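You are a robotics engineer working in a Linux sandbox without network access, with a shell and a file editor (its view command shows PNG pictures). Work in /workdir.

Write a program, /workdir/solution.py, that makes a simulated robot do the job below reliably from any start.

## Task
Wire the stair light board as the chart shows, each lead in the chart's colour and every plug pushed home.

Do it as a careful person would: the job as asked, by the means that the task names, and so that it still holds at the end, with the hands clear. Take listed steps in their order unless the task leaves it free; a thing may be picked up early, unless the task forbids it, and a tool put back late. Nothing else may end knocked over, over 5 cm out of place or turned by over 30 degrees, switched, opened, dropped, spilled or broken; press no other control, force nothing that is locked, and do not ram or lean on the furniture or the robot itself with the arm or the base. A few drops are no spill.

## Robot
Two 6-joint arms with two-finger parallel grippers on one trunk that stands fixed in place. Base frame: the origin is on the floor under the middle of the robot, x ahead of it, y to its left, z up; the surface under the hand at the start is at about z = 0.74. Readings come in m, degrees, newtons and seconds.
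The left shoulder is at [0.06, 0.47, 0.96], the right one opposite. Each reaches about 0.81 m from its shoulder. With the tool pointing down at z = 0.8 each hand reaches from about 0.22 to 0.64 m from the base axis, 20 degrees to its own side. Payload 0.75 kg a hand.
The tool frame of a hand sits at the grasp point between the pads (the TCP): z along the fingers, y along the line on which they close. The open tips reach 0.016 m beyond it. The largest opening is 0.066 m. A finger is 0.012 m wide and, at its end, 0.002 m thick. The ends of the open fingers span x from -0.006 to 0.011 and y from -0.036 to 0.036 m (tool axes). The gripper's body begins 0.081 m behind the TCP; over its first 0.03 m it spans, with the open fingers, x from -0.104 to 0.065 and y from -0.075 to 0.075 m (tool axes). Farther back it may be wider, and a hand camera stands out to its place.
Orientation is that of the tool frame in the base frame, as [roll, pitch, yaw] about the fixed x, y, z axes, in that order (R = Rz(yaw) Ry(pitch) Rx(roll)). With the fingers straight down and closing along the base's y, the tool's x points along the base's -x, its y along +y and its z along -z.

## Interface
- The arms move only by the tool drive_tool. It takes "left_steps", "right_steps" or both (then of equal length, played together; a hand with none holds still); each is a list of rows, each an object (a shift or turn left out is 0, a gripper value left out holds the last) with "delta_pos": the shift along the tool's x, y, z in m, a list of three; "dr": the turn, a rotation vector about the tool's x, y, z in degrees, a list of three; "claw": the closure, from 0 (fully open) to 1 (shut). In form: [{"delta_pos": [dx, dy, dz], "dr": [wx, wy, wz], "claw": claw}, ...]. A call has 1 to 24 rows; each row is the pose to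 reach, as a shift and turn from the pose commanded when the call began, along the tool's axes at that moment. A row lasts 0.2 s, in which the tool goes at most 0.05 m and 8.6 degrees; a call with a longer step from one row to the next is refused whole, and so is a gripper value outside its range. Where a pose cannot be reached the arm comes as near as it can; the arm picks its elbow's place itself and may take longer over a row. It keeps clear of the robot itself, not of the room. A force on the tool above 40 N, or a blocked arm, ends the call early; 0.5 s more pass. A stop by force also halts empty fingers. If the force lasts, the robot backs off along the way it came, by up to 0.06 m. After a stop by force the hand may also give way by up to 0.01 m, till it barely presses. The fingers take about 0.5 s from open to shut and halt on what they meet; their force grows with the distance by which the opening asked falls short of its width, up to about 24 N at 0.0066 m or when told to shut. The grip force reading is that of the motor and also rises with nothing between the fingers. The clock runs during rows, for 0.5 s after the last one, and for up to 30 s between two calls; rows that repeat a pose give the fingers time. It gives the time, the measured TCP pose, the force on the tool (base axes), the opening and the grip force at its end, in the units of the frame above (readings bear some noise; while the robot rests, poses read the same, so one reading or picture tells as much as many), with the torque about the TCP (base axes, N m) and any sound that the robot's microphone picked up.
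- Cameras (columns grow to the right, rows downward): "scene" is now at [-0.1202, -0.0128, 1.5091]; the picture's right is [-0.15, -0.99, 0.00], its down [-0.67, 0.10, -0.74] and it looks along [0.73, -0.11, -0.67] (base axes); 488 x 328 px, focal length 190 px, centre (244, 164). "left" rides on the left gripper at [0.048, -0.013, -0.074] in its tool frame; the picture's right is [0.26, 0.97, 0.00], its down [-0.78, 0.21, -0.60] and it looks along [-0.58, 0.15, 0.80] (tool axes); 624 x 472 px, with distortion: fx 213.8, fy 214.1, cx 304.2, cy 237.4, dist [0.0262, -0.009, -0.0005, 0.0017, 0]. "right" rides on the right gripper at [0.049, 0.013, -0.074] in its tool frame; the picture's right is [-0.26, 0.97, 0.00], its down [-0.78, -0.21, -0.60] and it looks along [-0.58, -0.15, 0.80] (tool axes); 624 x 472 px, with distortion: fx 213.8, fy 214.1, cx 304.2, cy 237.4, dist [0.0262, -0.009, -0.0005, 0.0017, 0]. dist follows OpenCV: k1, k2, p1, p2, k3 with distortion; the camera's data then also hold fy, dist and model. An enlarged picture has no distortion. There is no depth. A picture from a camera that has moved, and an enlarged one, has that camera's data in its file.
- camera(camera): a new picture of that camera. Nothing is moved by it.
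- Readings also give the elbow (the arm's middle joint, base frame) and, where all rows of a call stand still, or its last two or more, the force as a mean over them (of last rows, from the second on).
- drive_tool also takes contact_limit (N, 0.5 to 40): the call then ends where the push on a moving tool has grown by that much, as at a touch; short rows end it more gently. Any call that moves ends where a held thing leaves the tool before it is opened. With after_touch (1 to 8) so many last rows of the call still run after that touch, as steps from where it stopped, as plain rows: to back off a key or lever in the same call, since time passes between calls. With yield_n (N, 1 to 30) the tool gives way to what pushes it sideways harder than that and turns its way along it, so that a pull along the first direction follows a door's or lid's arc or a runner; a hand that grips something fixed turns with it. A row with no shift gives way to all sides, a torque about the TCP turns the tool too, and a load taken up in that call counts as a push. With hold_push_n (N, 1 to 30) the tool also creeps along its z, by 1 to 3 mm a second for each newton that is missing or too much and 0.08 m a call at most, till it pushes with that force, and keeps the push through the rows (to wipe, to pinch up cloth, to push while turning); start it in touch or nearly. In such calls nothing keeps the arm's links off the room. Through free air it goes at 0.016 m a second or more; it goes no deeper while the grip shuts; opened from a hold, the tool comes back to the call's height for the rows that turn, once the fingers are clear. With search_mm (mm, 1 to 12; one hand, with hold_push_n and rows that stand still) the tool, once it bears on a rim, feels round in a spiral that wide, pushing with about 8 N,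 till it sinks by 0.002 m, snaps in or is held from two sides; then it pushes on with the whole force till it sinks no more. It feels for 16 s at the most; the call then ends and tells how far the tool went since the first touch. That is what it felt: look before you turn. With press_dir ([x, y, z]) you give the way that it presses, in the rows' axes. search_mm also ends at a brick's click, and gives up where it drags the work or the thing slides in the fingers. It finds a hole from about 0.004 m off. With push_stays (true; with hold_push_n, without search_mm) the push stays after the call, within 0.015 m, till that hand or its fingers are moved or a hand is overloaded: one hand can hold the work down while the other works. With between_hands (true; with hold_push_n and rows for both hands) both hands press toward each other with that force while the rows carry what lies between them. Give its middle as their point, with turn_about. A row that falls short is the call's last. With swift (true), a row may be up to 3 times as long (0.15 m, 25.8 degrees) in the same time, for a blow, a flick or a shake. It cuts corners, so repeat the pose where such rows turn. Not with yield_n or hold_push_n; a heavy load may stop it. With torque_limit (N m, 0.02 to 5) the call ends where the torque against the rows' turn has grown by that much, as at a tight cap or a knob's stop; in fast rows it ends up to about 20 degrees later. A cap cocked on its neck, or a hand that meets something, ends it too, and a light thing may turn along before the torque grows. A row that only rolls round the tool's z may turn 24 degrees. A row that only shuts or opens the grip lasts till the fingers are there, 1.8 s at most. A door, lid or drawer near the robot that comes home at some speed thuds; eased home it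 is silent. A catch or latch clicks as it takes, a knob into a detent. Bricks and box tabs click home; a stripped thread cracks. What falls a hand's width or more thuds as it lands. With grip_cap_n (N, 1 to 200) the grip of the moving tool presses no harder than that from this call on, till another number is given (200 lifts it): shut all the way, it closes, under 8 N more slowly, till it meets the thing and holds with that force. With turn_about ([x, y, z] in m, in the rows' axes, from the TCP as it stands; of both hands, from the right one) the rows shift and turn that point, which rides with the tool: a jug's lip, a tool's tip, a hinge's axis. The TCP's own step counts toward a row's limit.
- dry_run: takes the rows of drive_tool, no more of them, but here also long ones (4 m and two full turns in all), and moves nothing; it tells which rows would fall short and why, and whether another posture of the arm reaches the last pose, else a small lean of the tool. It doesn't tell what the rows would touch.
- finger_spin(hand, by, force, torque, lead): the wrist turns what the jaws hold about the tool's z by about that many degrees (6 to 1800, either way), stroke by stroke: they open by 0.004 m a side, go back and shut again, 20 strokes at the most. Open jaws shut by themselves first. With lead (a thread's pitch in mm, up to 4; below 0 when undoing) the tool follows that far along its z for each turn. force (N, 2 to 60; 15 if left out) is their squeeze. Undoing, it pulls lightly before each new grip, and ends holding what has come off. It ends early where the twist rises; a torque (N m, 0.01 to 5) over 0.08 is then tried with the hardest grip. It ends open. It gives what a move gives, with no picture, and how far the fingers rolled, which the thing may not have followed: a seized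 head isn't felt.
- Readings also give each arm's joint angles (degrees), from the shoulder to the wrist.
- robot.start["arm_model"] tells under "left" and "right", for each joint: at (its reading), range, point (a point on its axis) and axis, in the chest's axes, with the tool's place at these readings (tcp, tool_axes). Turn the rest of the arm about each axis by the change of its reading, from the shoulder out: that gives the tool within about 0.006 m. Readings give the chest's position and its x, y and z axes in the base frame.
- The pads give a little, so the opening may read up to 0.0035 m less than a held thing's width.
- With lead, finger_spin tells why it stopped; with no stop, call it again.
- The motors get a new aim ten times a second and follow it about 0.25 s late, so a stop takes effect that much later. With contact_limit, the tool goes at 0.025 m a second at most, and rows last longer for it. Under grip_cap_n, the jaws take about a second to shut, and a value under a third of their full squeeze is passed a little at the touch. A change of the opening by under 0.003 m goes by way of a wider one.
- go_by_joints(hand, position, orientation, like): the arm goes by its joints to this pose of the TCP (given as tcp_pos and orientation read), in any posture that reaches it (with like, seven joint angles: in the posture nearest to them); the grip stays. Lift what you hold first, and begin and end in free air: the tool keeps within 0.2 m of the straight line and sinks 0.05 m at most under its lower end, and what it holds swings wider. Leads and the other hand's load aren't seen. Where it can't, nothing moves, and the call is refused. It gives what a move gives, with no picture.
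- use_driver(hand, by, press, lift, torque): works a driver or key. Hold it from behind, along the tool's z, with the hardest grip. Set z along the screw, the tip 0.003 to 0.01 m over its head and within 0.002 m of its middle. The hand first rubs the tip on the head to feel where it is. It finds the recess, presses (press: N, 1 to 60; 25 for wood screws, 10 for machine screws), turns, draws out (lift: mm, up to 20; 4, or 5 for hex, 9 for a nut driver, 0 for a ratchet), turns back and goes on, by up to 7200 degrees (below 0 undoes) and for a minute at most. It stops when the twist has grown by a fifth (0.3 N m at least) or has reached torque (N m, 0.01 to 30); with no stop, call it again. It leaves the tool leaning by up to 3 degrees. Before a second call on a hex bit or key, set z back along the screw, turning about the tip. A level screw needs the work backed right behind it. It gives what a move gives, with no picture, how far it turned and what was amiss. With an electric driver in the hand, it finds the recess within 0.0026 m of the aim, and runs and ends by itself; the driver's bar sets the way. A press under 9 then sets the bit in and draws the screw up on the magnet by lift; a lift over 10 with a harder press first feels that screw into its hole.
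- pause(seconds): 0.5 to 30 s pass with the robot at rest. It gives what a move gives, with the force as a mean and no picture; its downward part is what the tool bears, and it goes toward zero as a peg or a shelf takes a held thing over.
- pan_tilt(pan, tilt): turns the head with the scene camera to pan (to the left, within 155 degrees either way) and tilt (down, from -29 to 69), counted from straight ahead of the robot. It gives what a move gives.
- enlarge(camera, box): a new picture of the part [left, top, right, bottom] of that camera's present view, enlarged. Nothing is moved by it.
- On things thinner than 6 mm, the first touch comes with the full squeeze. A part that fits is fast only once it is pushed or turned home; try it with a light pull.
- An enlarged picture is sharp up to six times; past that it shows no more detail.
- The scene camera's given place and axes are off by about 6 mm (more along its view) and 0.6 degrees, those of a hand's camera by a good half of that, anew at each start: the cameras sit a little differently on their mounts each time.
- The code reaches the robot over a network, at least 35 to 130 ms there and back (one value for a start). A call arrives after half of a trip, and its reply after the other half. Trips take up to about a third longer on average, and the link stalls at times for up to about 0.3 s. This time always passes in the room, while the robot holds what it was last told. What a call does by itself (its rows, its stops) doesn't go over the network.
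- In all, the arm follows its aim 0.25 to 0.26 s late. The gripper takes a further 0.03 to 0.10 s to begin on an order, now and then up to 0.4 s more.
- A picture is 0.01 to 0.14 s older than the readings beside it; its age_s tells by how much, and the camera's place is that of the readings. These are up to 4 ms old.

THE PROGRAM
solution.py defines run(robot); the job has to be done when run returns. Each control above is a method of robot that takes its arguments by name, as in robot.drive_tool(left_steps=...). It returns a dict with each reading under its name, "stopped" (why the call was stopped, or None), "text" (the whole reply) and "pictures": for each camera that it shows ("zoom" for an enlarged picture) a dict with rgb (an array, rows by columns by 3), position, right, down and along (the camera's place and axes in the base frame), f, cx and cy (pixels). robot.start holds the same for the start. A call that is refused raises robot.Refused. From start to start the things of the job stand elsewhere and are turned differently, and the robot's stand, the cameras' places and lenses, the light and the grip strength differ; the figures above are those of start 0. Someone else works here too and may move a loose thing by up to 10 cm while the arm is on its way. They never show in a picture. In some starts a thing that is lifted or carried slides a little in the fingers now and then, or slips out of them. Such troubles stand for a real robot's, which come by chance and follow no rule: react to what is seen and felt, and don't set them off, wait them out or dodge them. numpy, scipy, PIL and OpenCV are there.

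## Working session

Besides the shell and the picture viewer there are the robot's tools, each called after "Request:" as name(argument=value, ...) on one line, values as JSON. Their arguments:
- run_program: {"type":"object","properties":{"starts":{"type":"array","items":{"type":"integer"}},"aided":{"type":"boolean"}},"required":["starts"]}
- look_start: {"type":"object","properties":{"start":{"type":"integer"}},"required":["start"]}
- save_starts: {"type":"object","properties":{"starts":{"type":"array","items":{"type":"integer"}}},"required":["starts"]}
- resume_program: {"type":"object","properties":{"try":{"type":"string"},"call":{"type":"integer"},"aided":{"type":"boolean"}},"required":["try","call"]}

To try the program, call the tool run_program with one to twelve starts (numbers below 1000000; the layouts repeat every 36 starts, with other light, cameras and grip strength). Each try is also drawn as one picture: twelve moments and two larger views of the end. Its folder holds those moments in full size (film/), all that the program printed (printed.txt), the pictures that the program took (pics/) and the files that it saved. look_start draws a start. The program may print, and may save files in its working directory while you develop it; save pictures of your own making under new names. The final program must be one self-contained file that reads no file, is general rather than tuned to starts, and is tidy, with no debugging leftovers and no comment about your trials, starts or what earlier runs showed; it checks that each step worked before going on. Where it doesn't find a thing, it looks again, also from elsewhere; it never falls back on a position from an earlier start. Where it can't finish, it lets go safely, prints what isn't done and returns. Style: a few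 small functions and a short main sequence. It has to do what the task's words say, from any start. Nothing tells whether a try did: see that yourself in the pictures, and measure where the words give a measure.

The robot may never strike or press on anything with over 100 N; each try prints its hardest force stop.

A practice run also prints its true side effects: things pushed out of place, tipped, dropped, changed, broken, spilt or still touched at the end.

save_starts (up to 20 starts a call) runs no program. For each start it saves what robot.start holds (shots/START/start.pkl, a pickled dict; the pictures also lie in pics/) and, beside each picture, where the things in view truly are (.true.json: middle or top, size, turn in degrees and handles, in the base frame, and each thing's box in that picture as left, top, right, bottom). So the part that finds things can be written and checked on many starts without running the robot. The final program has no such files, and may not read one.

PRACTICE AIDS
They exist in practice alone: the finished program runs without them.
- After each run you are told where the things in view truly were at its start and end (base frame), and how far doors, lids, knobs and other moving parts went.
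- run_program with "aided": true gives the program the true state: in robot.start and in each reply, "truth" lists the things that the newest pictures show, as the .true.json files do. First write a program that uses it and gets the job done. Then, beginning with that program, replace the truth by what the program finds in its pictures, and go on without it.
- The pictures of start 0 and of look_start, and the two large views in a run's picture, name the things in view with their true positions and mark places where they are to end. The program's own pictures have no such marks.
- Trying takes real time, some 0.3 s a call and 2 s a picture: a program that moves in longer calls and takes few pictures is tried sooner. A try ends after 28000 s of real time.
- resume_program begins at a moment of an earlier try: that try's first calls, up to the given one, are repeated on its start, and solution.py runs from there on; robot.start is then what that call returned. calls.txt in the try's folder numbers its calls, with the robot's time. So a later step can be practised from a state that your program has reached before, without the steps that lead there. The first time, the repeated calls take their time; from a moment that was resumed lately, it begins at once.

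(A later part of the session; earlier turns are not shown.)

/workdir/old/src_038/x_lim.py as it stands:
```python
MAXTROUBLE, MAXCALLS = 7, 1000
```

```bash
cd /workdir && cat src/d_scene.py build.py src/x_lim.py src/x_loop.py src/z_dev.py
```

```text
# ---------------------------------------------------------------- the chart

EASY_REACH = 0.36
CHART_CORNERS = np.array([[-0.203, -0.137, 0], [0.203, -0.137, 0], [0.203, 0.157, 0], [-0.203, 0.157, 0]])


class Wire(NamedTuple):
    colour: str
    ends: tuple


def trace_wires(view, chart):
    """The coloured lines of the chart, each with the sockets that it joins."""
    step = 0.0007
    flat, places = view.flatten(chart, BOARD_HALF, step)
    columns, rows = np.round((SOCKET_POINTS - places[0, 0])[:, :2] / step).astype(int).T
    wires = []
    for colour in COLOURS:
        drawn = cv2.morphologyEx(vivid(flat) * tends_to(flat, colour), cv2.MORPH_CLOSE, disc(0.006 / step))
        lines = cv2.connectedComponents(drawn)[1][rows, columns]
        wires += [Wire(colour, tuple(name for name, line in zip(SOCKETS, lines) if line == label))
                  for label in set(lines) - {0}]
    return wires


def urgency(board, wire):
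    """Wires at the board's sides can wait; of the others, those that are hard to reach go in first."""
    middle = np.mean([SOCKETS[end] for end in wire.ends], axis=0)
    return abs(middle[0]) < 0.1, abs(apply(board, middle)[0] - EASY_REACH)


def read_chart(rig, board):
    """The wires to be laid, in their order, and the corners of the chart's sheet."""
    for behind, margin in itertools.product((0.3, 0.36, 0.24), (0.26, 0.36)):
        middle = np.array([board[0, 3] + behind, board[1, 3], 0.88])
        view = rig.overview(middle, margin)
        for yaw in np.radians([-90, -80, -100, -70, -110]):
            sight = sight_sockets(view, frame(middle, about(2, yaw) @ about(0, 1.12)), coloured_dots, 0.22)
            wires = trace_wires(view, sight[0]) if sight else []
            if len(wires) == len(SOCKETS) // 2 and all(len(wire.ends) == 2 for wire in wires):
                eye = view.pose[:3, 3]
                rays = apply(sight[0], CHART_CORNERS) - eye
                wires.sort(key=lambda wire: urgency(board, wire), reverse=True)
                return wires, eye + rays * (TABLE_Z - eye[2]) / rays[:2, 2].mean()
    raise Trouble('the chart could not be read')


# ---------------------------------------------------------------- the table

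# What stands on the board: middle, half size and height, with room to spare over the rockers.
SWITCHES = [((x, 0.071), (0.026, 0.023), 0.006) for x in (-0.13, 0.13)]
ROCKERS = [((x, 0.071), (0.009, 0.015), 0.018) for x in (-0.13, 0.13)]
FUSE, LAMP = ((-0.142, -0.09), (0.023, 0.011), 0.012), ((0.146, -0.088), (0.019, 0.019), 0.018)
STAND_EDGE, STAND_Z = 0.19, 0.835
CELL, MAP_CORNER, MAP_CELLS = 0.002, np.array([-0.1, -0.9]), np.array([600, 900])


def box_corners(middle, half, height):
    return np.array(list(itertools.product(*[(m - h, m + h) for m, h in zip(middle, half)], (0, height))))


def cells(points):
    return np.clip(np.round((points[..., :2] - MAP_CORNER) / CELL).astype(np.int32), 0, MAP_CELLS - 1)


def height_map(solids):
    """The heights over the table of solids, each given by its points, a margin and its top."""
    heights = np.full(MAP_CELLS, TABLE_Z, np.float32)
    for points, margin, top in sorted(solids, key=lambda solid: solid[2]):
        hull = cv2.convexHull(np.ascontiguousarray(cells(np.array(points))[:, ::-1]))
        cv2.fillConvexPoly(heights, hull, float(top))
        cv2.polylines(heights, [hull], True, float(top), max(1, round(2 * margin / CELL)))
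    return heights


def height_at(heights, points):
    return heights[tuple(np.moveaxis(cells(points), -1, 0))]


def cable_map(points):
    """The heights of cables, given by points on them, with their loops filled in."""
    heights = np.full(MAP_CELLS, TABLE_Z, np.float32)
    np.maximum.at(heights, tuple(cells(points).T), points[:, 2])
    return cv2.morphologyEx(cv2.dilate(heights, disc(0.01 / CELL)), cv2.MORPH_CLOSE, disc(0.04 / CELL))


class Obstacles(NamedTuple):
    """Height maps: of what the hand must not touch, of what it had better keep away from, and of the cables."""
    hard: np.ndarray
    soft: np.ndarray
    cables: np.ndarray


class Scene:
    """What is known of the table: the board, the chart, the plugs in their sockets and the loose ones."""

    def __init__(self, board, wires, chart):
        self.board, self.face, self.wires, self.chart = board, None, wires, chart
        self.standing, self.home, self.loose = set(), set(), []
        self.cables = cable_map(np.zeros((0, 3)))
        self.strangers, self.trying, self.setbacks, self.layings = {}, (None, None), [], 0

    def without(self, plugs):
        """The scene as it will be when these loose plugs are gone."""
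        scene = copy.copy(self)
        scene.loose = [(colour, plug) for colour, plug in self.loose if not any(plug is gone for gone in plugs)]
        return scene

    def socket(self, name):
        return apply(self.board, SOCKETS[name])

    def seated(self, name):
        return Plug(self.socket(name) + BODY / 2 * UP, -UP)

    def anchor(self, wire):
        """The end of a wire that is already plugged in, if there is one."""
        return next((end for end in wire.ends if end in self.home), None)

    def lying(self, colour):
        return [plug for its_colour, plug in self.loose if its_colour == colour]

    def floor(self, point):
        """The height of what a plug would lie on at this point."""
        local = apply(inv(self.board), point)[:2]
        return max((self.board[2, 3] + height for middle, half, height in (((0, 0), BOARD_HALF, 0), *SWITCHES)
                    if np.all(np.abs(local - middle) < half)), default=TABLE_Z)

    def near_edge(self):
        """How near to the robot a plug may be laid: clear of the stand, and hardly before the board's front."""
        return max(STAND_EDGE + 0.07, self.board[0, 3] - BOARD_HALF[1] - 0.04)

    def obstacles(self, taken, also=()):
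        """What is in the way of a hand that takes this plug; the sockets named besides count as filled."""
        face = self.board[2, 3]
        hard = [(apply(self.board, box_corners((0, 0), BOARD_HALF, 0)), 0.001, face),
                (box_corners((STAND_EDGE - 0.2, 0), (0.2, 1), 0), 0.005, STAND_Z + 0.012 * stands(taken))]
        hard += [(apply(self.board, box_corners(*part)), 0.001, face + part[2])
                 for part in (*SWITCHES, *ROCKERS, FUSE, LAMP)]
        hard += [(edge, 0.025, edge[0][2] + 0.06) for edge in np.linspace(self.chart[:2], self.chart[:1:-1], 8)]
        filled = {name for name in (*self.standing, *also) if norm(self.seated(name).middle - taken.middle) > 0.011}
        hard += [([self.socket(name)] * 2, RADIUS + 0.002, face + 0.045) for name in filled]
        soft = [(points, margin + 0.01, top + 0.008 * (top > face)) for points, margin, top in hard]
        soft += [([self.socket(name)] * 2, 0.018, face + 0.085) for name in filled]
        for wire in self.wires:
            ends = [self.socket(end) for end in wire.ends if end in filled]
            if len(ends) == 1 and not stands(taken):
                soft += [([ends[0], ends[0] + part * (taken.middle - ends[0])], 0.008, face + height)
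                         for part, height in ((0.35, 0.085), (0.5, 0.06), (0.65, 0.035))]
        others = [plug for _, plug in self.loose if norm(plug.middle - taken.middle) > 0.011]
        lying = [([plug.middle - 0.018 * plug.way, plug.middle + 0.012 * plug.way], RADIUS, plug.middle[2] + RADIUS)
                 for plug in others]
        return Obstacles(height_map(hard + lying), height_map(soft + lying), self.cables)

    def lookalikes(self):
        """Coloured things that are no loose plugs, each by the points round it."""
        return ([self.chart] + [apply(self.board, box_corners(*part)) for part in (FUSE, LAMP)]
                + [self.socket(name) + box_corners((0, 0), (0.007, 0.007), 0.034) for name in self.standing])


def loose_plugs(view, scene, colour):
    """The plugs of a colour that lie in this picture: the thick parts of what has that colour."""
    mask = colour_mask(cv2.resize(view.rgb, None, fx=2, fy=2, interpolation=cv2.INTER_LINEAR), colour)
    for points in scene.lookalikes():
        if apply(inv(view.pose), points)[:, 2].min() > 0.02:
            cv2.fillConvexPoly(mask, cv2.convexHull(np.round(2 * view.project(points)).astype(np.int32)), 0)
    mask = cv2.morphologyEx(mask, cv2.MORPH_CLOSE, disc(3))
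    pixels = np.argwhere(mask)[:, ::-1]
    sizes = apply(inv(view.pose), view.on_level(pixels / 2 - 0.25, (TABLE_Z + BOARD_Z) / 2))[:, 2] / view.f / 2
    thick = np.zeros_like(mask)
    thick[mask > 0] = cv2.distanceTransform(mask, cv2.DIST_L2, 5)[mask > 0] * sizes > 0.0042
    count, labels = cv2.connectedComponents(thick)
    plugs = []
    for label in range(1, count):
        pixels = np.argwhere(labels == label)[:, ::-1] / 2 - 0.25
        floor = scene.floor(view.on_level(pixels.mean(axis=0), scene.board[2, 3] + RADIUS))
        points = view.on_level(pixels, floor + RADIUS)
        middle = points.mean(axis=0)
        way = np.linalg.eigh((points - middle).T @ (points - middle))[1][:, 2]
        ends = view.project(middle + np.array([-1, 1])[:, None, None] * np.linspace(0.019, 0.03, 12)[:, None] * way)
        if 0.012 < np.ptp(points @ way) < 0.04 and view.shows(ends).all():
            behind, before = view.sample(2 * ends + 0.5, mask).mean(axis=1)
            plugs.append(Plug(middle, way if behind >= before else -way))
    return plugs


def add_loose(view, scene):
    for colour in COLOURS:
        scene.loose += [(colour, plug) for plug in loose_plugs(view, scene, colour)
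                        if all(norm(known.middle - plug.middle) > 0.011 for known in scene.lying(colour))]


def face_picture(view, board, margin=0.0, step=0.001):
    """The board's face, or what lies at its place, as if seen from straight above."""
    return cv2.GaussianBlur(view.flatten(board, BOARD_HALF + margin, step)[0].max(axis=2), (0, 0), 0.0015 / step)


def follow_board(view, scene):
    """The board's pose, from where the picture shows its face."""
    board = scene.board
    for margin, yaws in ((0.12, range(-24, 25, 3)), (0.008, np.arange(-2, 2.1, 0.25))):
        matches = []
        for yaw in np.radians(yaws):
            turned = board @ nudge([0, 0, 0, 0, 0, yaw])
            scores = cv2.matchTemplate(face_picture(view, turned, margin), scene.face, cv2.TM_CCOEFF_NORMED)
            _, score, _, (column, row) = cv2.minMaxLoc(scores)
            matches.append((score, turned @ nudge([column / 1000 - margin, row / 1000 - margin, 0, 0, 0, 0])))
        score, board = max(matches, key=lambda match: match[0])
    moved = norm(apply(board, SOCKET_POINTS) - apply(scene.board, SOCKET_POINTS), axis=1).max()
    note('board', round(score, 2), mm(moved), 'MOVED' * bool(score > 0.4 and moved > 0.003))
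    return board if score > 0.4 and moved > 0.003 else scene.board


def look_round(rig, scene):
    """The room over the board as the head and the two parked hands see it."""
    corners = apply(scene.board, box_corners((0, 0), (0.25, 0.19), 0.14))
    return [rig.overview(corners, 0), *(arm.look(corners, 0) for arm in rig.arms.values())]


def find_cables(views, board):
    """Map the cables that arch over the board: they rise from it where all the views have the same colour."""
    points = apply(board, np.stack(np.mgrid[-0.25:0.25:0.003, -0.19:0.19:0.003, 0.024:0.14:0.003], -1))
    found = []
    for colour in COLOURS:
        parts = ndimage.label(cable_voxels(views, colour, points, 0.004), np.ones((3, 3, 3)))[0]
        found.append(points[np.isin(parts, np.setdiff1d(parts[..., 0], 0))])
    return cable_map(np.concatenate(found))


def toppled_strand(rig, scene):
    """A place before the stand on a loop of cable that has toppled against it; or None."""
    views = look_round(rig, scene)
    points = np.stack(np.mgrid[-0.01:0.027:0.002, -0.2:0.2:0.002, 0.02:0.1:0.002], -1)
    points += [STAND_EDGE, *scene.board[1:3, 3]]
    for colour in COLOURS:
        at_stand = cable_voxels(views[1:], colour, points[:8], 0.002)
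        strands = points[-2:][cable_voxels(views, colour, points[-2:], 0.0025)]
        note('loop', colour, at_stand.sum(), len(strands), len(strands) and (strands.min(0), strands.max(0)))
        if at_stand.sum() > 30 and len(strands):
            return strands[strands[:, 2].argmax()]
    return None


def check_sockets(views, scene):
    """Note the sockets in which most of the views show a plug, and those over which they show the bare board."""
    for colour, ends in scene.wires:
        for end in ends:
            body = scene.socket(end) + np.outer(np.linspace(0.008, 0.028, 12), UP)
            seen = np.concatenate([view.sample(view.project(body)[None]) for view in views])
            if np.median(colour_mask(seen, colour).mean(axis=1)) > 0.8:
                scene.standing.add(end)
            elif np.median(((seen.max(axis=2) > 90) > vivid(seen)).mean(axis=1)) > 0.5:
                scene.standing.discard(end)
    scene.home &= scene.standing


def survey(rig, scene):
    """Look the table over: has the board moved, do the plugs still stand, and where do loose ones lie?"""
    views = [rig.overview(box_corners((0.5, y), (0.27, 0.27), 0) + TABLE_Z * UP, 0.01)
             for y in scene.board[1, 3] + np.array([0, 0.44, -0.44])]
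    if scene.face is None:
        scene.face = face_picture(views[0], scene.board)
    scene.board = follow_board(views[0], scene)
    around = look_round(rig, scene)
    check_sockets(around, scene)
    if all(len(scene.standing.intersection(wire.ends)) != 1 for wire in scene.wires):
        scene.cables = find_cables(around, scene.board)
    scene.loose = []
    for view in views:
        add_loose(view, scene)
import sys,glob,base64,zlib,re
parts=[open(f).read() for f in sorted(glob.glob('src/[a-h]_*.py'))]
args=sys.argv[1:]
if args and args[0]=='final':
    src='\n'.join(parts); src=re.sub(r'(?m)^ *(note|snap)\(.*\n','',src); src=re.sub(r'\n{4,}','\n\n\n',src)
else:
    src='\n'.join(parts)+open('src/z_dev.py').read()
    for a in args:
        if a.endswith('.pkl'): src+='\nSNAP=%r\n'%base64.b64encode(zlib.compress(open(a,'rb').read())).decode()
        else: src+=open(a).read()
compile(src,'solution.py','exec'); open('solution.py','w').write(src)
MAXTROUBLE, MAXCALLS = 9, 1300
MAXTROUBLE, MAXCALLS = 4, 600
def _run(robot):
    rig = Rig(robot); scene = set_up(rig)
    for wire in scene.wires:
        if 'supply' in ' '.join(wire.ends):
            lay_wire(rig, scene, wire)
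    rig.call('pause', seconds=30)
    note('CLEAR', clear_stand(rig, scene))
    rig.call('pause', seconds=30)
    note('CLEAR', clear_stand(rig, scene))
    snap(rig, scene)

# ---------------------------------------------------------------- DEV ONLY
import pickle, time, base64, zlib, traceback
np.set_printoptions(precision=4, suppress=True, linewidth=220)
LOG, NOTES, VIEWS, SNAPS, WALL = [], [], [], {}, []
def note(*a): NOTES.append(f'[{len(LOG)}] ' + ' '.join(map(str, a)))
def mm(v): return np.round(1000 * np.asarray(v), 1)
def told(h): return '%s th %.0f piv %s' % (mm(h.middle), np.degrees(np.arctan2(h.way[0], h.way[2])), mm([(h.middle - PAD) @ h.way, np.cross(h.way, h.middle - PAD)[1]]))
def told_plan(sc, p):
    if not p.pick: return 'NONE'
    s = '%.1f %s %s th%.0f g%.0f (%.1f)' % (p.cost, p.pick.hand, p.plug.middle.round(3), np.degrees(p.pick.angle), np.degrees(np.arccos(min(1, -p.pick.across[2]))), p.pick.cost)
    if p.seat: s += ' -> %s b%.0f sw%.0f (%.1f)' % (p.socket, np.degrees(p.seat.angle), np.degrees(wrapped(azimuth_of(p.seat.across) - bearing(p.seat.hand, sc.socket(p.socket)))), p.seat.cost)
    return s + ('' if p.trail is None else ' L%s' % (apply(inv(sc.board), sc.socket(p.socket) + 0.115 * p.trail)[:2] * 1000).round())
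def truth_gap(rig, plug):
    T = [t for t in rig.readings.get('truth') or [] if 'plug' in t['name']]
    if not T: return ''
    c = plug.middle + 0.0025 * plug.way
    t = min(T, key=lambda t: norm(t['centre'] - c))
    return 'TRUE d%s z%.3f tilt %s/%.0f' % (mm(c - t['centre']).round(), t['centre'][2], t['tilt'], np.degrees(angle_between(plug.way, -UP)))
def hang(arm, scene, plan):
    out = []
    for k in range(1):
        pad = apply(arm.pose(), PAD); B = np.array([plan.seat.across, np.cross(UP, plan.seat.across), UP])
        out.append([mm(B @ (t['centre'] - pad)).round() for t in arm.rig.readings.get('truth') or [] if 'plug' in t['name'] and t['centre'][2] > 0.83 and norm(t['centre'] - pad) > 0.04])
    mate = sorted(scene.lying([c for c, p in scene.loose if norm(p.middle - plan.plug.middle) < 0.03][0]), key=lambda p: norm(p.middle - plan.plug.middle))[:2][-1] if not stands(plan.plug) else plan.plug
    return out, 'mate side', mm(np.cross(plan.plug.way, mate.middle - plan.plug.middle)[2]), 'trail', np.degrees(wrapped(azimuth_of(plan.trail) - azimuth_of(plan.seat.across))).round()
def tell_loop(arm, place):
    arm.other.look(place + [0.04, 0, 0.02], 0.1)
    T = [t for t in arm.rig.readings.get('truth') or [] if 'lead' in t['name'] and t['centre'][2] > 0.79 and t['centre'][0] < 0.33 and abs(t['centre'][1] - place[1]) < 0.05]
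    return arm.reading('force'), [(t['name'], np.round(t['centre'], 3), np.min(t['corners'], 0), np.max(t['corners'], 0)) for t in T]
_call = Rig.call
def _logged(self, name, **k):
    t = time.time(); r = _call(self, name, **k); WALL.append((t, time.time()))
    LOG.append((name, k, {a: b for a, b in r.items() if a not in ('pictures',)}, {h: a.command.copy() for h, a in getattr(self, 'arms', {}).items()}))
    if r.get('stopped'): note('STOPPED', r['stopped'][:200])
    if r.get('heard'): note('HEARD', r['heard'])
    return r
Rig.call = _logged
_vinit = View.__init__
def _vlog(self, picture, pose):
    _vinit(self, picture, pose); self.n = len(LOG); VIEWS.append(self)
View.__init__ = _vlog
def plain(x):
    if isinstance(x, tuple): return (type(x).__name__, [plain(y) for y in x])
    if isinstance(x, list): return [plain(y) for y in x]
    if isinstance(x, dict): return {(tuple(k) if isinstance(k, tuple) else k): plain(v) for k, v in x.items()}
    return x
def rich(x):
    if isinstance(x, tuple): return tuple(map(rich, x[1])) if x[0] == 'tuple' else globals()[x[0]](*map(rich, x[1]))
    if isinstance(x, list): return [rich(y) for y in x]
    if isinstance(x, dict): return {k: rich(v) for k, v in x.items()}
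    return x
def snap(rig, scene):
    if SNAPS: dump()
    if sum('TROUBLE' in n for n in NOTES) >= MAXTROUBLE or len(LOG) > MAXCALLS: raise SystemError('dev limit')
    state = dict(mount=rig.scene_mount, lenses={c: {k: (v if k != 'rgb' else v.shape) for k, v in p.items()} for c, p in rig.lenses.items()},
                 arms={h: {k: v for k, v in a.__dict__.items() if k != 'rig'} for h, a in rig.arms.items()}, scene=scene.__dict__)
    SNAPS[len(LOG)] = pickle.dumps(plain(state)); note('snap', len(scene.loose), 'loose', len(scene.standing), 'standing', len(scene.home), 'home', 't', rig.readings['time_s'])
def unsnap(robot, data):
    state = rich(pickle.loads(data))
    rig = Rig.__new__(Rig); rig.robot = robot; rig.readings = dict(robot.start); rig.scene_mount = state['mount']; rig.snapped = False
    rig.lenses = {c: dict(p, rgb=np.zeros(p['rgb'], np.uint8)) for c, p in state['lenses'].items()}
    rig.arms = {}
    for h, d in state['arms'].items():
        a = rig.arms[h] = Arm.__new__(Arm); a.__dict__.update(d); a.rig = rig
    scene = Scene.__new__(Scene); scene.__dict__.update(state['scene'])
    return rig, scene
def dump():
    pickle.dump(WALL, open('wall.pkl', 'wb')); pickle.dump(LOG, open('log.pkl', 'wb')); pickle.dump(SNAPS, open('snaps.pkl', 'wb')); open('notes.txt', 'w').write('\n'.join(NOTES) + '\n')
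    pickle.dump([(v.n, cv2.imencode('.jpg', v.rgb, [cv2.IMWRITE_JPEG_QUALITY, 96, cv2.IMWRITE_JPEG_SAMPLING_FACTOR, cv2.IMWRITE_JPEG_SAMPLING_FACTOR_444])[1], v.pose, v.f, v.centre) for v in VIEWS], open('views.pkl', 'wb'))
_run = run
def run(robot):
    t = time.time()
    try: _run(robot)
    except Exception: note('CRASH', traceback.format_exc()); print(traceback.format_exc()[-400:])
    finally: dump(); print(sum('TROUBLE' in n for n in NOTES), 'troubles', len(LOG), 'calls', round(time.time() - t), 's')
```

```bash
cd /workdir && python3 build.py final && python3 lint.py; wc -l solution.py; grep -n "note(\|snap(\|truth\|traceback\|pickle" solution.py
```

```text
unused ['run', '__init__', '__init__', '__init__', '__init__']
undefined set()
1797 lines
1796 solution.py
```

Request:
run_program(starts=[300,301,302,303,304,305,306,307,308,309,310,311])

```text
start 300: the program ran to its end; ended at 829 s after 559 calls; force stops 0; side effects: none; picture: runs/039_start300/film.png
truly, at the start (base frame, m): red lead middle [0.556, 0.268, 0.743]; red plug middle [0.476, 0.292, 0.746], turned -93.0 degrees; red plug middle [0.474, 0.25, 0.746], turned -93.0 degrees; red lead middle [0.53, -0.309, 0.744]; red plug middle [0.45, -0.285, 0.746], turned -93.0 degrees; red plug middle [0.448, -0.326, 0.746], turned -92.0 degrees; yellow lead middle [0.435, 0.331, 0.743]; yellow plug middle [0.357, 0.359, 0.746], turned -95.0 degrees; yellow plug middle [0.353, 0.317, 0.746], turned -95.0 degrees; yellow lead middle [0.474, -0.253, 0.743]; yellow plug middle [0.41, -0.199, 0.746], turned -116.0 degrees; yellow plug middle [0.392, -0.237, 0.746], turned -116.0 degrees; red lead middle [0.509, 0.475, 0.743]; red plug middle [0.427, 0.492, 0.746], turned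 -87.0 degrees; red plug middle [0.429, 0.45, 0.746], turned -87.0 degrees; blue lead middle [0.606, -0.419, 0.743]
truly, at the end (base frame, m): red lead middle [0.466, 0.185, 0.863]; red plug middle [0.42, 0.187, 0.789], turned -121.0 degrees; red plug middle [0.485, 0.16, 0.789], turned -13.0 degrees; red lead middle [0.416, -0.096, 0.858]; red plug middle [0.388, -0.111, 0.789], turned -178.0 degrees; red plug middle [0.456, -0.098, 0.788], turned -51.0 degrees; yellow lead middle [0.527, 0.027, 0.842]; yellow plug middle [0.499, 0.086, 0.789], turned -122.0 degrees; yellow plug middle [0.486, -0.029, 0.789], turned -18.0 degrees; yellow lead middle [0.575, 0.02, 0.835]; yellow plug middle [0.547, 0.081, 0.789], turned -153.0 degrees; yellow plug middle [0.534, -0.034, 0.789], turned -23.0 degrees; red lead middle [0.406, 0.098, 0.838]; red plug middle [0.372, 0.137, 0.789], turned -126.0 degrees; red plug middle [0.364, 0.065, 0.789], turned 14.0 degrees; blue lead middle [0.38, -0.011, 0.85]
All the leads are plugged home.

start 301: the program ran to its end; ended at 893 s after 664 calls; force stops 0; side effects: none; picture: runs/039_start301/film.png
truly, at the start (base frame, m): red lead middle [0.506, 0.23, 0.746]; red plug middle [0.428, 0.265, 0.746], turned -94.0 degrees; red plug middle [0.425, 0.223, 0.746], turned -94.0 degrees; red lead middle [0.51, -0.324, 0.743]; yellow lead middle [0.593, 0.3, 0.743]; yellow plug middle [0.51, 0.299, 0.746], turned -75.0 degrees; yellow plug middle [0.521, 0.259, 0.746], turned -75.0 degrees; yellow lead middle [0.645, -0.273, 0.743]; yellow plug middle [0.567, -0.244, 0.746], turned -96.0 degrees; yellow plug middle [0.563, -0.286, 0.746], turned -96.0 degrees; red lead middle [0.507, 0.411, 0.743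]; red plug middle [0.425, 0.428, 0.746], turned -87.0 degrees; red plug middle [0.427, 0.386, 0.746], turned -87.0 degrees; blue lead middle [0.614, -0.404, 0.743]; wiring board middle [0.482, -0.019, 0.767], turned -83.0 degrees
truly, at the end (base frame, m): red lead middle [0.463, 0.109, 0.866]; red plug middle [0.42, 0.125, 0.789], turned -128.0 degrees; red plug middle [0.489, 0.112, 0.789], turned -23.0 degrees; red lead middle [0.487, -0.131, 0.855]; red plug middle [0.454, -0.173, 0.789], turned -71.0 degrees; red plug middle [0.519, -0.146, 0.789], turned 13.0 degrees; yellow lead middle [0.607, -0.004, 0.837]; yellow plug middle [0.567, 0.049, 0.789], turned -153.0 degrees; yellow plug middle [0.58, -0.066, 0.789], turned -29.0 degrees; yellow lead middle [0.554, -0.01, 0.851]; yellow plug middle [0.519, 0.044, 0.789], turned -163.0 degrees; yellow plug middle [0.532, -0.072, 0.789], turned -44.0 degrees; red lead middle [0.416, 0.029, 0.845]; red plug middle [0.392, -0.007, 0.789], turned -141.0 degrees; red plug middle [0.384, 0.065, 0.789], turned -81.0 degrees; blue lead middle [0.437, -0.071, 0.835]
yellow lead: the fingers did not get round the plug
yellow lead: the fingers did not get round the plug
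All the leads are plugged home.

start 302: the program ran to its end; ended at 1040 s after 708 calls; force stops 3, the hardest at 43 N; side effects: none; picture: runs/039_start302/film.png
truly, at the start (base frame, m): red lead middle [0.526, 0.249, 0.743]; red plug middle [0.442, 0.248, 0.746], turned -75.0 degrees; red plug middle [0.453, 0.208, 0.746], turned -75.0 degrees; red lead middle [0.35, -0.297, 0.743]; red plug middle [0.267, -0.307, 0.746], turned -69.0 degrees; red plug middle [0.282, -0.346, 0.746], turned -69.0 degrees; yellow lead middle [0.414, 0.283, 0.743]; yellow plug middle [0.343, 0.323, 0.746], turned -110.0 degrees; yellow plug middle [0.329, 0.284, 0.746], turned -110.0 degrees; yellow lead middle [0.489, -0.224, 0.743]; yellow plug middle [0.408, -0.243, 0.746], turned -62.0 degrees; yellow plug middle [0.428, -0.28, 0.746], turned -62.0 degrees; red lead middle [0.45, 0.409, 0.743]; red plug middle [0.379, 0.455, 0.746], turned -108.0 degrees; red plug middle [0.366, 0.415, 0.746], turned -108.0 degrees; blue lead middle [0.528, -0.427, 0.743]
truly, at the end (base frame, m): red lead middle [0.367, 0.136, 0.85]; red plug middle [0.33, 0.129, 0.788], turned -117.0 degrees; red plug middle [0.398, 0.114, 0.789], turned -2.0 degrees; red lead middle [0.373, -0.145, 0.855]; red plug middle [0.351, -0.171, 0.788], turned 178.0 degrees; red plug middle [0.416, -0.146, 0.789], turned -62.0 degrees; yellow lead middle [0.51, -0.008, 0.842]; yellow plug middle [0.473, 0.047, 0.789], turned -140.0 degrees; yellow plug middle [0.481, -0.069, 0.789], turned -25.0 degrees; yellow lead middle [0.456, -0.012, 0.841]; yellow plug middle [0.433, -0.072, 0.789], turned -141.0 degrees; yellow plug middle [0.425, 0.043, 0.789], turned -38.0 degrees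; red lead middle [0.261, 0.029, 0.814]; red plug middle [0.296, -0.002, 0.789], turned -25.0 degrees; red plug middle [0.291, 0.071, 0.789], turned -177.0 degrees; blue lead middle [0.313, -0.073, 0.854]
yellow lead: stopped in row 1 (left hand): the force on the tool passed its limit at 40 N (the readings are from after the stop); the commanded pose is now the measured one
yellow lead: the fingers did not get round the plug
yellow lead: stopped in row 1 (left hand): the force on the tool passed its limit at 43 N (the readings are from after the stop); the commanded pose is now the measured one
yellow lead: the fingers did not get round the plug
All the leads are plugged home.

start 303: the program ran to its end; ended at 793 s after 558 calls; force stops 0; side effects: none; picture: runs/039_start303/film.png
truly, at the start (base frame, m): red lead middle [0.338, 0.311, 0.743]; red plug middle [0.262, 0.346, 0.746], turned -100.0 degrees; red plug middle [0.254, 0.305, 0.746], turned -100.0 degrees; red lead middle [0.329, -0.251, 0.743]; red plug middle [0.259, -0.209, 0.746], turned -110.0 degrees; red plug middle [0.244, -0.248, 0.746], turned -110.0 degrees; yellow lead middle [0.529, 0.419, 0.743]; yellow plug middle [0.447, 0.404, 0.746], turned -64.0 degrees; yellow plug middle [0.465, 0.367, 0.746], turned -64.0 degrees; yellow lead middle [0.416, -0.167, 0.743]; yellow plug middle [0.333, -0.166, 0.746], turned -76.0 degrees; yellow plug middle [0.343, -0.207, 0.746], turned -76.0 degrees; red lead middle [0.585, 0.484, 0.743]; red plug middle [0.501, 0.491, 0.746], turned -80.0 degrees; red plug middle [0.508, 0.45, 0.746], turned -80.0 degrees; blue lead middle [0.402, -0.314, 0.743]
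truly, at the end (base frame, m): red lead middle [0.303, 0.112, 0.815]; red plug middle [0.297, 0.107, 0.789], turned -151.0 degrees; red plug middle [0.304, 0.179, 0.789], turned -88.0 degrees; red lead middle [0.346, -0.047, 0.855]; red plug middle [0.322, -0.069, 0.789], turned -154.0 degrees; red plug middle [0.391, -0.056, 0.789], turned -62.0 degrees; yellow lead middle [0.462, 0.069, 0.835]; yellow plug middle [0.432, 0.129, 0.789], turned -141.0 degrees; yellow plug middle [0.42, 0.014, 0.789], turned 3.0 degrees; yellow lead middle [0.509, 0.064, 0.832]; yellow plug middle [0.48, 0.124, 0.789], turned -156.0 degrees; yellow plug middle [0.468, 0.009, 0.789], turned -16.0 degrees; red lead middle [0.391, 0.179, 0.839]; red plug middle [0.417, 0.203, 0.789], turned -130.0 degrees; red plug middle [0.353, 0.23, 0.789], turned -121.0 degrees; blue lead middle [0.259, 0.028, 0.833]
All the leads are plugged home.

start 304: the program ran to its end; ended at 956 s after 687 calls; force stops 0; side effects: none; picture: runs/039_start304/film.png
truly, at the start (base frame, m): red lead middle [0.416, 0.196, 0.743]; red plug middle [0.332, 0.198, 0.746], turned -78.0 degrees; red plug middle [0.341, 0.158, 0.746], turned -77.0 degrees; red lead middle [0.336, -0.34, 0.743]; red plug middle [0.253, -0.354, 0.746], turned -66.0 degrees; red plug middle [0.271, -0.393, 0.746], turned -66.0 degrees; yellow lead middle [0.486, 0.242, 0.743]; yellow plug middle [0.407, 0.271, 0.746], turned -96.0 degrees; yellow plug middle [0.403, 0.23, 0.746], turned -94.0 degrees; yellow lead middle [0.408, -0.327, 0.743]; yellow plug middle [0.33, -0.295, 0.746], turned -98.0 degrees; yellow plug middle [0.326, -0.338, 0.746], turned -97.0 degrees; red lead middle [0.455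, 0.343, 0.743]; red plug middle [0.374, 0.365, 0.746], turned -91.0 degrees; red plug middle [0.374, 0.323, 0.746], turned -91.0 degrees; blue lead middle [0.401, -0.497, 0.743]
truly, at the end (base frame, m): red lead middle [0.316, 0.049, 0.849]; red plug middle [0.337, 0.071, 0.789], turned -136.0 degrees; red plug middle [0.269, 0.087, 0.789], turned -154.0 degrees; red lead middle [0.32, -0.175, 0.854]; red plug middle [0.352, -0.188, 0.789], turned -56.0 degrees; red plug middle [0.287, -0.212, 0.789], turned 26.0 degrees; yellow lead middle [0.448, -0.052, 0.842]; yellow plug middle [0.411, 0.003, 0.789], turned -134.0 degrees; yellow plug middle [0.418, -0.112, 0.789], turned -2.0 degrees; yellow lead middle [0.401, -0.055, 0.829]; yellow plug middle [0.363, 0.001, 0.789], turned 174.0 degrees; yellow plug middle [0.37, -0.115, 0.789], turned -27.0 degrees; red lead middle [0.216, -0.009, 0.832]; red plug middle [0.233, -0.043, 0.789], turned 169.0 degrees; red plug middle [0.229, 0.03, 0.789], turned -169.0 degrees; blue lead middle [0.248, -0.103, 0.85]
Not done: a cable may still rest on the robot's stand.
All the leads are plugged home.

start 305: the program ran to its end; ended at 949 s after 634 calls; force stops 1, the hardest at 40 N; side effects: none; picture: runs/039_start305/film.png
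truly, at the start (base frame, m): red lead middle [0.55, 0.315, 0.743]; red plug middle [0.474, 0.351, 0.746], turned -101.0 degrees; red plug middle [0.466, 0.31, 0.746], turned -101.0 degrees; red lead middle [0.676, -0.248, 0.743]; red plug middle [0.598, -0.216, 0.746], turned -98.0 degrees; red plug middle [0.593, -0.257, 0.746], turned -98.0 degrees; yellow lead middle [0.645, 0.396, 0.743]; yellow plug middle [0.566, 0.424, 0.746], turned -94.0 degrees; yellow plug middle [0.563, 0.382, 0.746], turned -94.0 degrees; yellow lead middle [0.539, -0.19, 0.743]; yellow plug middle [0.458, -0.17, 0.746], turned -90.0 degrees; red lead middle [0.48, 0.444, 0.743]; red plug middle [0.416, 0.497, 0.746], turned -115.0 degrees; red plug middle [0.398, 0.459, 0.746], turned -115.0 degrees; blue lead middle [0.511, -0.348, 0.743]; blue plug middle [0.427, -0.352, 0.746], turned -73.0 degrees
truly, at the end (base frame, m): red lead middle [0.55, 0.221, 0.814]; red plug middle [0.559, 0.218, 0.789], turned -137.0 degrees; red plug middle [0.493, 0.242, 0.789], turned 67.0 degrees; red lead middle [0.521, -0.06, 0.865]; red plug middle [0.545, -0.042, 0.789], turned -174.0 degrees; red plug middle [0.476, -0.058, 0.789], turned -70.0 degrees; yellow lead middle [0.655, 0.08, 0.842]; yellow plug middle [0.625, 0.142, 0.789], turned -136.0 degrees; yellow plug middle [0.619, 0.026, 0.789], turned -73.0 degrees; yellow lead middle [0.607, 0.085, 0.843]; yellow plug middle [0.577, 0.145, 0.789], turned -144.0 degrees; yellow plug middle [0.571, 0.029, 0.789], turned -44.0 degrees; red lead middle [0.476, 0.143, 0.844]; red plug middle [0.443, 0.116, 0.789], turned 162.0 degrees; red plug middle [0.447, 0.189, 0.789], turned -134.0 degrees; blue lead middle [0.478, 0.044, 0.829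]
red lead: the red plug is not where it was seen
All the leads are plugged home.

start 306: the program ran to its end; ended at 895 s after 620 calls; force stops 0; side effects: none; picture: runs/039_start306/film.png
truly, at the start (base frame, m): red lead middle [0.345, 0.357, 0.743]; red plug middle [0.261, 0.339, 0.746], turned -57.0 degrees; red plug middle [0.284, 0.304, 0.746], turned -57.0 degrees; red lead middle [0.401, -0.255, 0.743]; red plug middle [0.32, -0.235, 0.746], turned -89.0 degrees; red plug middle [0.32, -0.277, 0.746], turned -89.0 degrees; yellow lead middle [0.464, 0.436, 0.743]; yellow plug middle [0.38, 0.433, 0.746], turned -73.0 degrees; yellow plug middle [0.392, 0.393, 0.746], turned -73.0 degrees; yellow lead middle [0.525, -0.13, 0.743]; yellow plug middle [0.443, -0.147, 0.746], turned -63.0 degrees; yellow plug middle [0.462, -0.185, 0.746], turned -63.0 degrees; red lead middle [0.323, 0.463, 0.743]; red plug middle [0.24, 0.47, 0.746], turned -80.0 degrees; red plug middle [0.247, 0.428, 0.746], turned -80.0 degrees; blue lead middle [0.408, -0.41, 0.743]
truly, at the end (base frame, m): red lead middle [0.309, 0.099, 0.831]; red plug middle [0.289, 0.165, 0.789], turned -180.0 degrees; red plug middle [0.289, 0.092, 0.789], turned 172.0 degrees; red lead middle [0.376, -0.08, 0.865]; red plug middle [0.399, -0.06, 0.789], turned -165.0 degrees; red plug middle [0.332, -0.08, 0.789], turned -61.0 degrees; yellow lead middle [0.452, 0.068, 0.844]; yellow plug middle [0.421, 0.128, 0.789], turned -167.0 degrees; yellow plug middle [0.421, 0.012, 0.789], turned -2.0 degrees; yellow lead middle [0.5, 0.071, 0.847]; yellow plug middle [0.469, 0.128, 0.789], turned -174.0 degrees; yellow plug middle [0.469, 0.012, 0.789], turned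 -52.0 degrees; red lead middle [0.372, 0.192, 0.858]; red plug middle [0.332, 0.22, 0.789], turned 172.0 degrees; red plug middle [0.398, 0.2, 0.789], turned -138.0 degrees; blue lead middle [0.259, 0.012, 0.835]
red lead: the red plug is not where it was seen
All the leads are plugged home.

start 307: the program ran to its end; ended at 970 s after 648 calls; force stops 1, the hardest at 40 N; side effects: none; picture: runs/039_start307/film.png
truly, at the start (base frame, m): red lead middle [0.335, 0.311, 0.743]; red plug middle [0.26, 0.349, 0.746], turned -102.0 degrees; red plug middle [0.251, 0.308, 0.746], turned -102.0 degrees; red lead middle [0.376, -0.23, 0.743]; red plug middle [0.292, -0.219, 0.746], turned -83.0 degrees; red plug middle [0.298, -0.26, 0.746], turned -83.0 degrees; yellow lead middle [0.334, 0.47, 0.743]; yellow plug middle [0.254, 0.447, 0.746], turned -59.0 degrees; yellow plug middle [0.275, 0.411, 0.746], turned -60.0 degrees; yellow lead middle [0.485, -0.153, 0.743]; yellow plug middle [0.407, -0.124, 0.746], turned -95.0 degrees; yellow plug middle [0.403, -0.166, 0.746], turned -95.0 degrees; red lead middle [0.501, 0.53, 0.743]; red plug middle [0.419, 0.512, 0.746], turned -63.0 degrees; red plug middle [0.438, 0.475, 0.746], turned -63.0 degrees; blue lead middle [0.544, -0.396, 0.743]
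truly, at the end (base frame, m): red lead middle [0.268, 0.119, 0.82]; red plug middle [0.266, 0.112, 0.788], turned 173.0 degrees; red plug middle [0.263, 0.185, 0.789], turned -114.0 degrees; red lead middle [0.334, -0.029, 0.849]; red plug middle [0.315, -0.059, 0.789], turned -169.0 degrees; red plug middle [0.381, -0.036, 0.789], turned -44.0 degrees; yellow lead middle [0.426, 0.093, 0.828]; yellow plug middle [0.401, 0.037, 0.788], turned 159.0 degrees; yellow plug middle [0.396, 0.152, 0.789], turned -138.0 degrees; yellow lead middle [0.481, 0.097, 0.833]; yellow plug middle [0.444, 0.154, 0.789], turned -158.0 degrees; yellow plug middle [0.448, 0.038, 0.789], turned -15.0 degrees; red lead middle [0.325, 0.208, 0.846]; red plug middle [0.372, 0.224, 0.789], turned -138.0 degrees; red plug middle [0.304, 0.241, 0.788], turned -42.0 degrees; blue lead middle [0.284, 0.033, 0.857]
red lead: the red plug is not where it was seen
red lead: the red plug is not where it was seen
All the leads are plugged home.

start 308: the program ran to its end; ended at 813 s after 610 calls; force stops 0; side effects: none; picture: runs/039_start308/film.png
truly, at the start (base frame, m): red lead middle [0.374, 0.296, 0.743]; red plug middle [0.29, 0.3, 0.746], turned -78.0 degrees; red plug middle [0.299, 0.259, 0.746], turned -78.0 degrees; red lead middle [0.356, -0.18, 0.743]; red plug middle [0.273, -0.195, 0.746], turned -65.0 degrees; red plug middle [0.291, -0.233, 0.746], turned -65.0 degrees; yellow lead middle [0.457, 0.351, 0.743]; yellow plug middle [0.379, 0.38, 0.746], turned -96.0 degrees; yellow plug middle [0.374, 0.339, 0.746], turned -96.0 degrees; yellow lead middle [0.532, -0.208, 0.743]; yellow plug middle [0.454, -0.178, 0.746], turned -96.0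 degrees; yellow plug middle [0.45, -0.22, 0.746], turned -96.0 degrees; red lead middle [0.458, 0.43, 0.743]; red plug middle [0.389, 0.478, 0.746], turned -110.0 degrees; red plug middle [0.375, 0.438, 0.746], turned -110.0 degrees; blue lead middle [0.423, -0.383, 0.743]
truly, at the end (base frame, m): red lead middle [0.239, 0.106, 0.845]; red plug middle [0.239, 0.058, 0.789], turned 147.0 degrees; red plug middle [0.237, 0.13, 0.789], turned -133.0 degrees; red lead middle [0.326, -0.07, 0.847]; red plug middle [0.285, -0.114, 0.789], turned -12.0 degrees; red plug middle [0.351, -0.092, 0.789], turned -51.0 degrees; yellow lead middle [0.452, 0.04, 0.842]; yellow plug middle [0.418, 0.097, 0.789], turned -141.0 degrees; yellow plug middle [0.42, -0.019, 0.789], turned 3.0 degrees; yellow lead middle [0.405, 0.039, 0.842]; yellow plug middle [0.37, 0.096, 0.789], turned 164.0 degrees; yellow plug middle [0.372, -0.02, 0.788], turned -51.0 degrees; red lead middle [0.311, 0.188, 0.862]; red plug middle [0.279, 0.187, 0.789], turned 14.0 degrees; red plug middle [0.346, 0.168, 0.789], turned -144.0 degrees; blue lead middle [0.233, -0.042, 0.843]
All the leads are plugged home.

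start 309: the program ran to its end; ended at 795 s after 569 calls; force stops 0; side effects: none; picture: runs/039_start309/film.png
truly, at the start (base frame, m): red lead middle [0.627, 0.099, 0.743]; red plug middle [0.562, 0.152, 0.746], turned -115.0 degrees; red plug middle [0.544, 0.114, 0.746], turned -115.0 degrees; red lead middle [0.519, -0.419, 0.743]; red plug middle [0.435, -0.418, 0.746], turned -76.0 degrees; red plug middle [0.445, -0.459, 0.746], turned -76.0 degrees; yellow lead middle [0.415, 0.141, 0.743]; yellow plug middle [0.35, 0.192, 0.746], turned -113.0 degrees; yellow plug middle [0.333, 0.154, 0.746], turned -113.0 degrees; yellow lead middle [0.423, -0.351, 0.743]; yellow plug middle [0.343, -0.326, 0.746], turned -92.0 degrees; yellow plug middle [0.341, -0.368, 0.746], turned -92.0 degrees; red lead middle [0.427, 0.281, 0.743]; red plug middle [0.357, 0.326, 0.746], turned -108.0 degrees; red plug middle [0.344, 0.286, 0.746], turned -108.0 degrees; blue lead middle [0.642, -0.502, 0.743]
truly, at the end (base frame, m): red lead middle [0.478, 0.033, 0.864]; red plug middle [0.433, 0.032, 0.789], turned -115.0 degrees; red plug middle [0.501, 0.015, 0.789], turned -24.0 degrees; red lead middle [0.512, -0.245, 0.818]; red plug middle [0.513, -0.244, 0.789], turned -45.0 degrees; red plug middle [0.448, -0.268, 0.789], turned 17.0 degrees; yellow lead middle [0.563, -0.113, 0.839]; yellow plug middle [0.526, -0.055, 0.789], turned -148.0 degrees; yellow plug middle [0.532, -0.171, 0.789], turned -35.0 degrees; yellow lead middle [0.608, -0.107, 0.846]; yellow plug middle [0.574, -0.053, 0.789], turned -92.0 degrees; yellow plug middle [0.58, -0.169, 0.789], turned -58.0 degrees; red lead middle [0.425, -0.068, 0.85]; red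 plug middle [0.396, -0.098, 0.789], turned -142.0 degrees; red plug middle [0.393, -0.025, 0.789], turned 39.0 degrees; blue lead middle [0.423, -0.169, 0.853]
red lead: the red plug is not where it was seen
All the leads are plugged home.

start 310: the program ran to its end; ended at 849 s after 602 calls; force stops 0; side effects: none; picture: runs/039_start310/film.png
truly, at the start (base frame, m): red lead middle [0.478, 0.184, 0.743]; red plug middle [0.393, 0.193, 0.746], turned -77.0 degrees; red plug middle [0.403, 0.153, 0.746], turned -77.0 degrees; red lead middle [0.378, -0.349, 0.746]; red plug middle [0.291, -0.344, 0.746], turned -66.0 degrees; red plug middle [0.308, -0.383, 0.746], turned -66.0 degrees; yellow lead middle [0.577, 0.24, 0.743]; yellow plug middle [0.495, 0.256, 0.746], turned -86.0 degrees; yellow plug middle [0.497, 0.214, 0.746], turned -86.0 degrees; yellow lead middle [0.494, -0.372, 0.743]; yellow plug middle [0.422, -0.329, 0.746], turned -107.0 degrees; yellow plug middle [0.41, -0.369, 0.746], turned -107.0 degrees; red lead middle [0.429, 0.287, 0.743]; red plug middle [0.345, 0.282, 0.746], turned -73.0 degrees; red plug middle [0.358, 0.242, 0.746], turned -73.0 degrees; blue lead middle [0.583, -0.445, 0.743]
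truly, at the end (base frame, m): red lead middle [0.384, 0.046, 0.849]; red plug middle [0.413, 0.068, 0.789], turned -130.0 degrees; red plug middle [0.347, 0.09, 0.789], turned -149.0 degrees; red lead middle [0.392, -0.188, 0.856]; red plug middle [0.333, -0.209, 0.788], turned -33.0 degrees; red plug middle [0.401, -0.192, 0.789], turned -44.0 degrees; yellow lead middle [0.509, -0.067, 0.845]; yellow plug middle [0.479, -0.008, 0.789], turned -140.0 degrees; yellow plug middle [0.474, -0.123, 0.789], turned -11.0 degrees; yellow lead middle [0.463, -0.063, 0.842]; yellow plug middle [0.432, -0.006, 0.789], turned -168.0 degrees; yellow plug middle [0.426, -0.121, 0.789], turned -47.0 degrees; red lead middle [0.273, 0.001, 0.829]; red plug middle [0.301, 0.037, 0.789], turned 175.0 degrees; red plug middle [0.298, -0.036, 0.789], turned 78.0 degrees; blue lead middle [0.301, -0.096, 0.816]
All the leads are plugged home.

start 311: the program ran to its end; ended at 825 s after 584 calls; force stops 0; side effects: none; picture: runs/039_start311/film.png
truly, at the start (base frame, m): red lead middle [0.533, 0.243, 0.743]; red plug middle [0.461, 0.285, 0.746], turned -105.0 degrees; red plug middle [0.45, 0.244, 0.746], turned -105.0 degrees; red lead middle [0.587, -0.291, 0.743]; red plug middle [0.527, -0.284, 0.746], turned -77.0 degrees; red plug middle [0.536, -0.325, 0.746], turned -78.0 degrees; yellow lead middle [0.368, 0.277, 0.743]; yellow plug middle [0.291, 0.286, 0.746], turned -91.0 degrees; yellow plug middle [0.29, 0.244, 0.746], turned -91.0 degrees; yellow lead middle [0.439, -0.274, 0.743]; yellow plug middle [0.379, -0.216, 0.746], turned -119.0 degrees; yellow plug middle [0.358, -0.252, 0.746], turned -119.0 degrees; red lead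 middle [0.457, 0.306, 0.743]; red plug middle [0.391, 0.332, 0.746], turned -117.0 degrees; red plug middle [0.372, 0.295, 0.746], turned -117.0 degrees; blue lead middle [0.476, -0.368, 0.743]
truly, at the end (base frame, m): red lead middle [0.387, 0.132, 0.846]; red plug middle [0.414, 0.154, 0.789], turned -138.0 degrees; red plug middle [0.349, 0.179, 0.789], turned -141.0 degrees; red lead middle [0.36, -0.1, 0.847]; red plug middle [0.323, -0.12, 0.789], turned -10.0 degrees; red plug middle [0.391, -0.106, 0.789], turned -50.0 degrees; yellow lead middle [0.459, 0.024, 0.833]; yellow plug middle [0.43, 0.08, 0.789], turned -146.0 degrees; yellow plug middle [0.42, -0.036, 0.789], turned -14.0 degrees; yellow lead middle [0.507, 0.014, 0.838]; yellow plug middle [0.478, 0.076, 0.789], turned -176.0 degrees; yellow plug middle [0.467, -0.04, 0.789], turned -52.0 degrees; red lead middle [0.268, 0.097, 0.837]; red plug middle [0.295, 0.055, 0.789], turned -140.0 degrees; red plug middle [0.301, 0.128, 0.789], turned -4.0 degrees; blue lead middle [0.26, -0.026, 0.826]
All the leads are plugged home.
```

View /workdir/runs/039_start304/film.png

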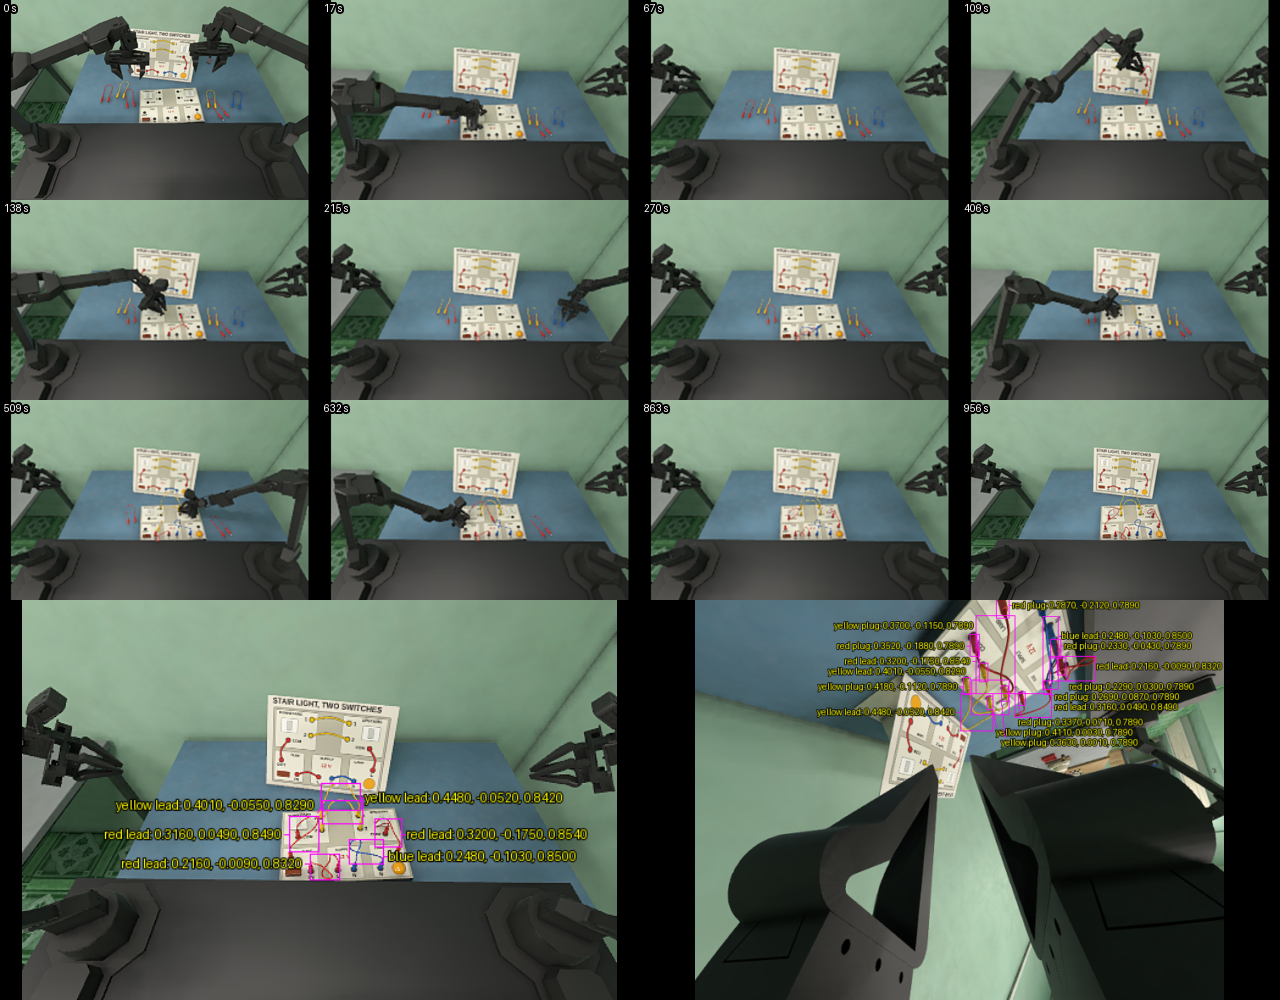

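```bash
cd /workdir && ls runs/039_start304 runs/039_start304/film && ls runs/039_start304/pics | wc -l && grep -n -i "stopp" runs/039_start30[257]/calls.txt | cut -c1-260 | head -20; head -5 runs/039_start302/calls.txt | cut -c1-300
```

```text
runs/039_start304:
calls.txt
film
film.png
pics
printed.txt
solution.py

runs/039_start304/film:
00_0s.png
01_17s.png
02_67s.png
03_109s.png
04_138s.png
05_215s.png
06_270s.png
07_406s.png
08_509s.png
09_632s.png
10_863s.png
11_956s.png
460
1 2.6 s go_by_joints
2 5.4 s go_by_joints
3 6.6 s pan_tilt
4 6.7 s camera
5 6.8 s enlarge
```

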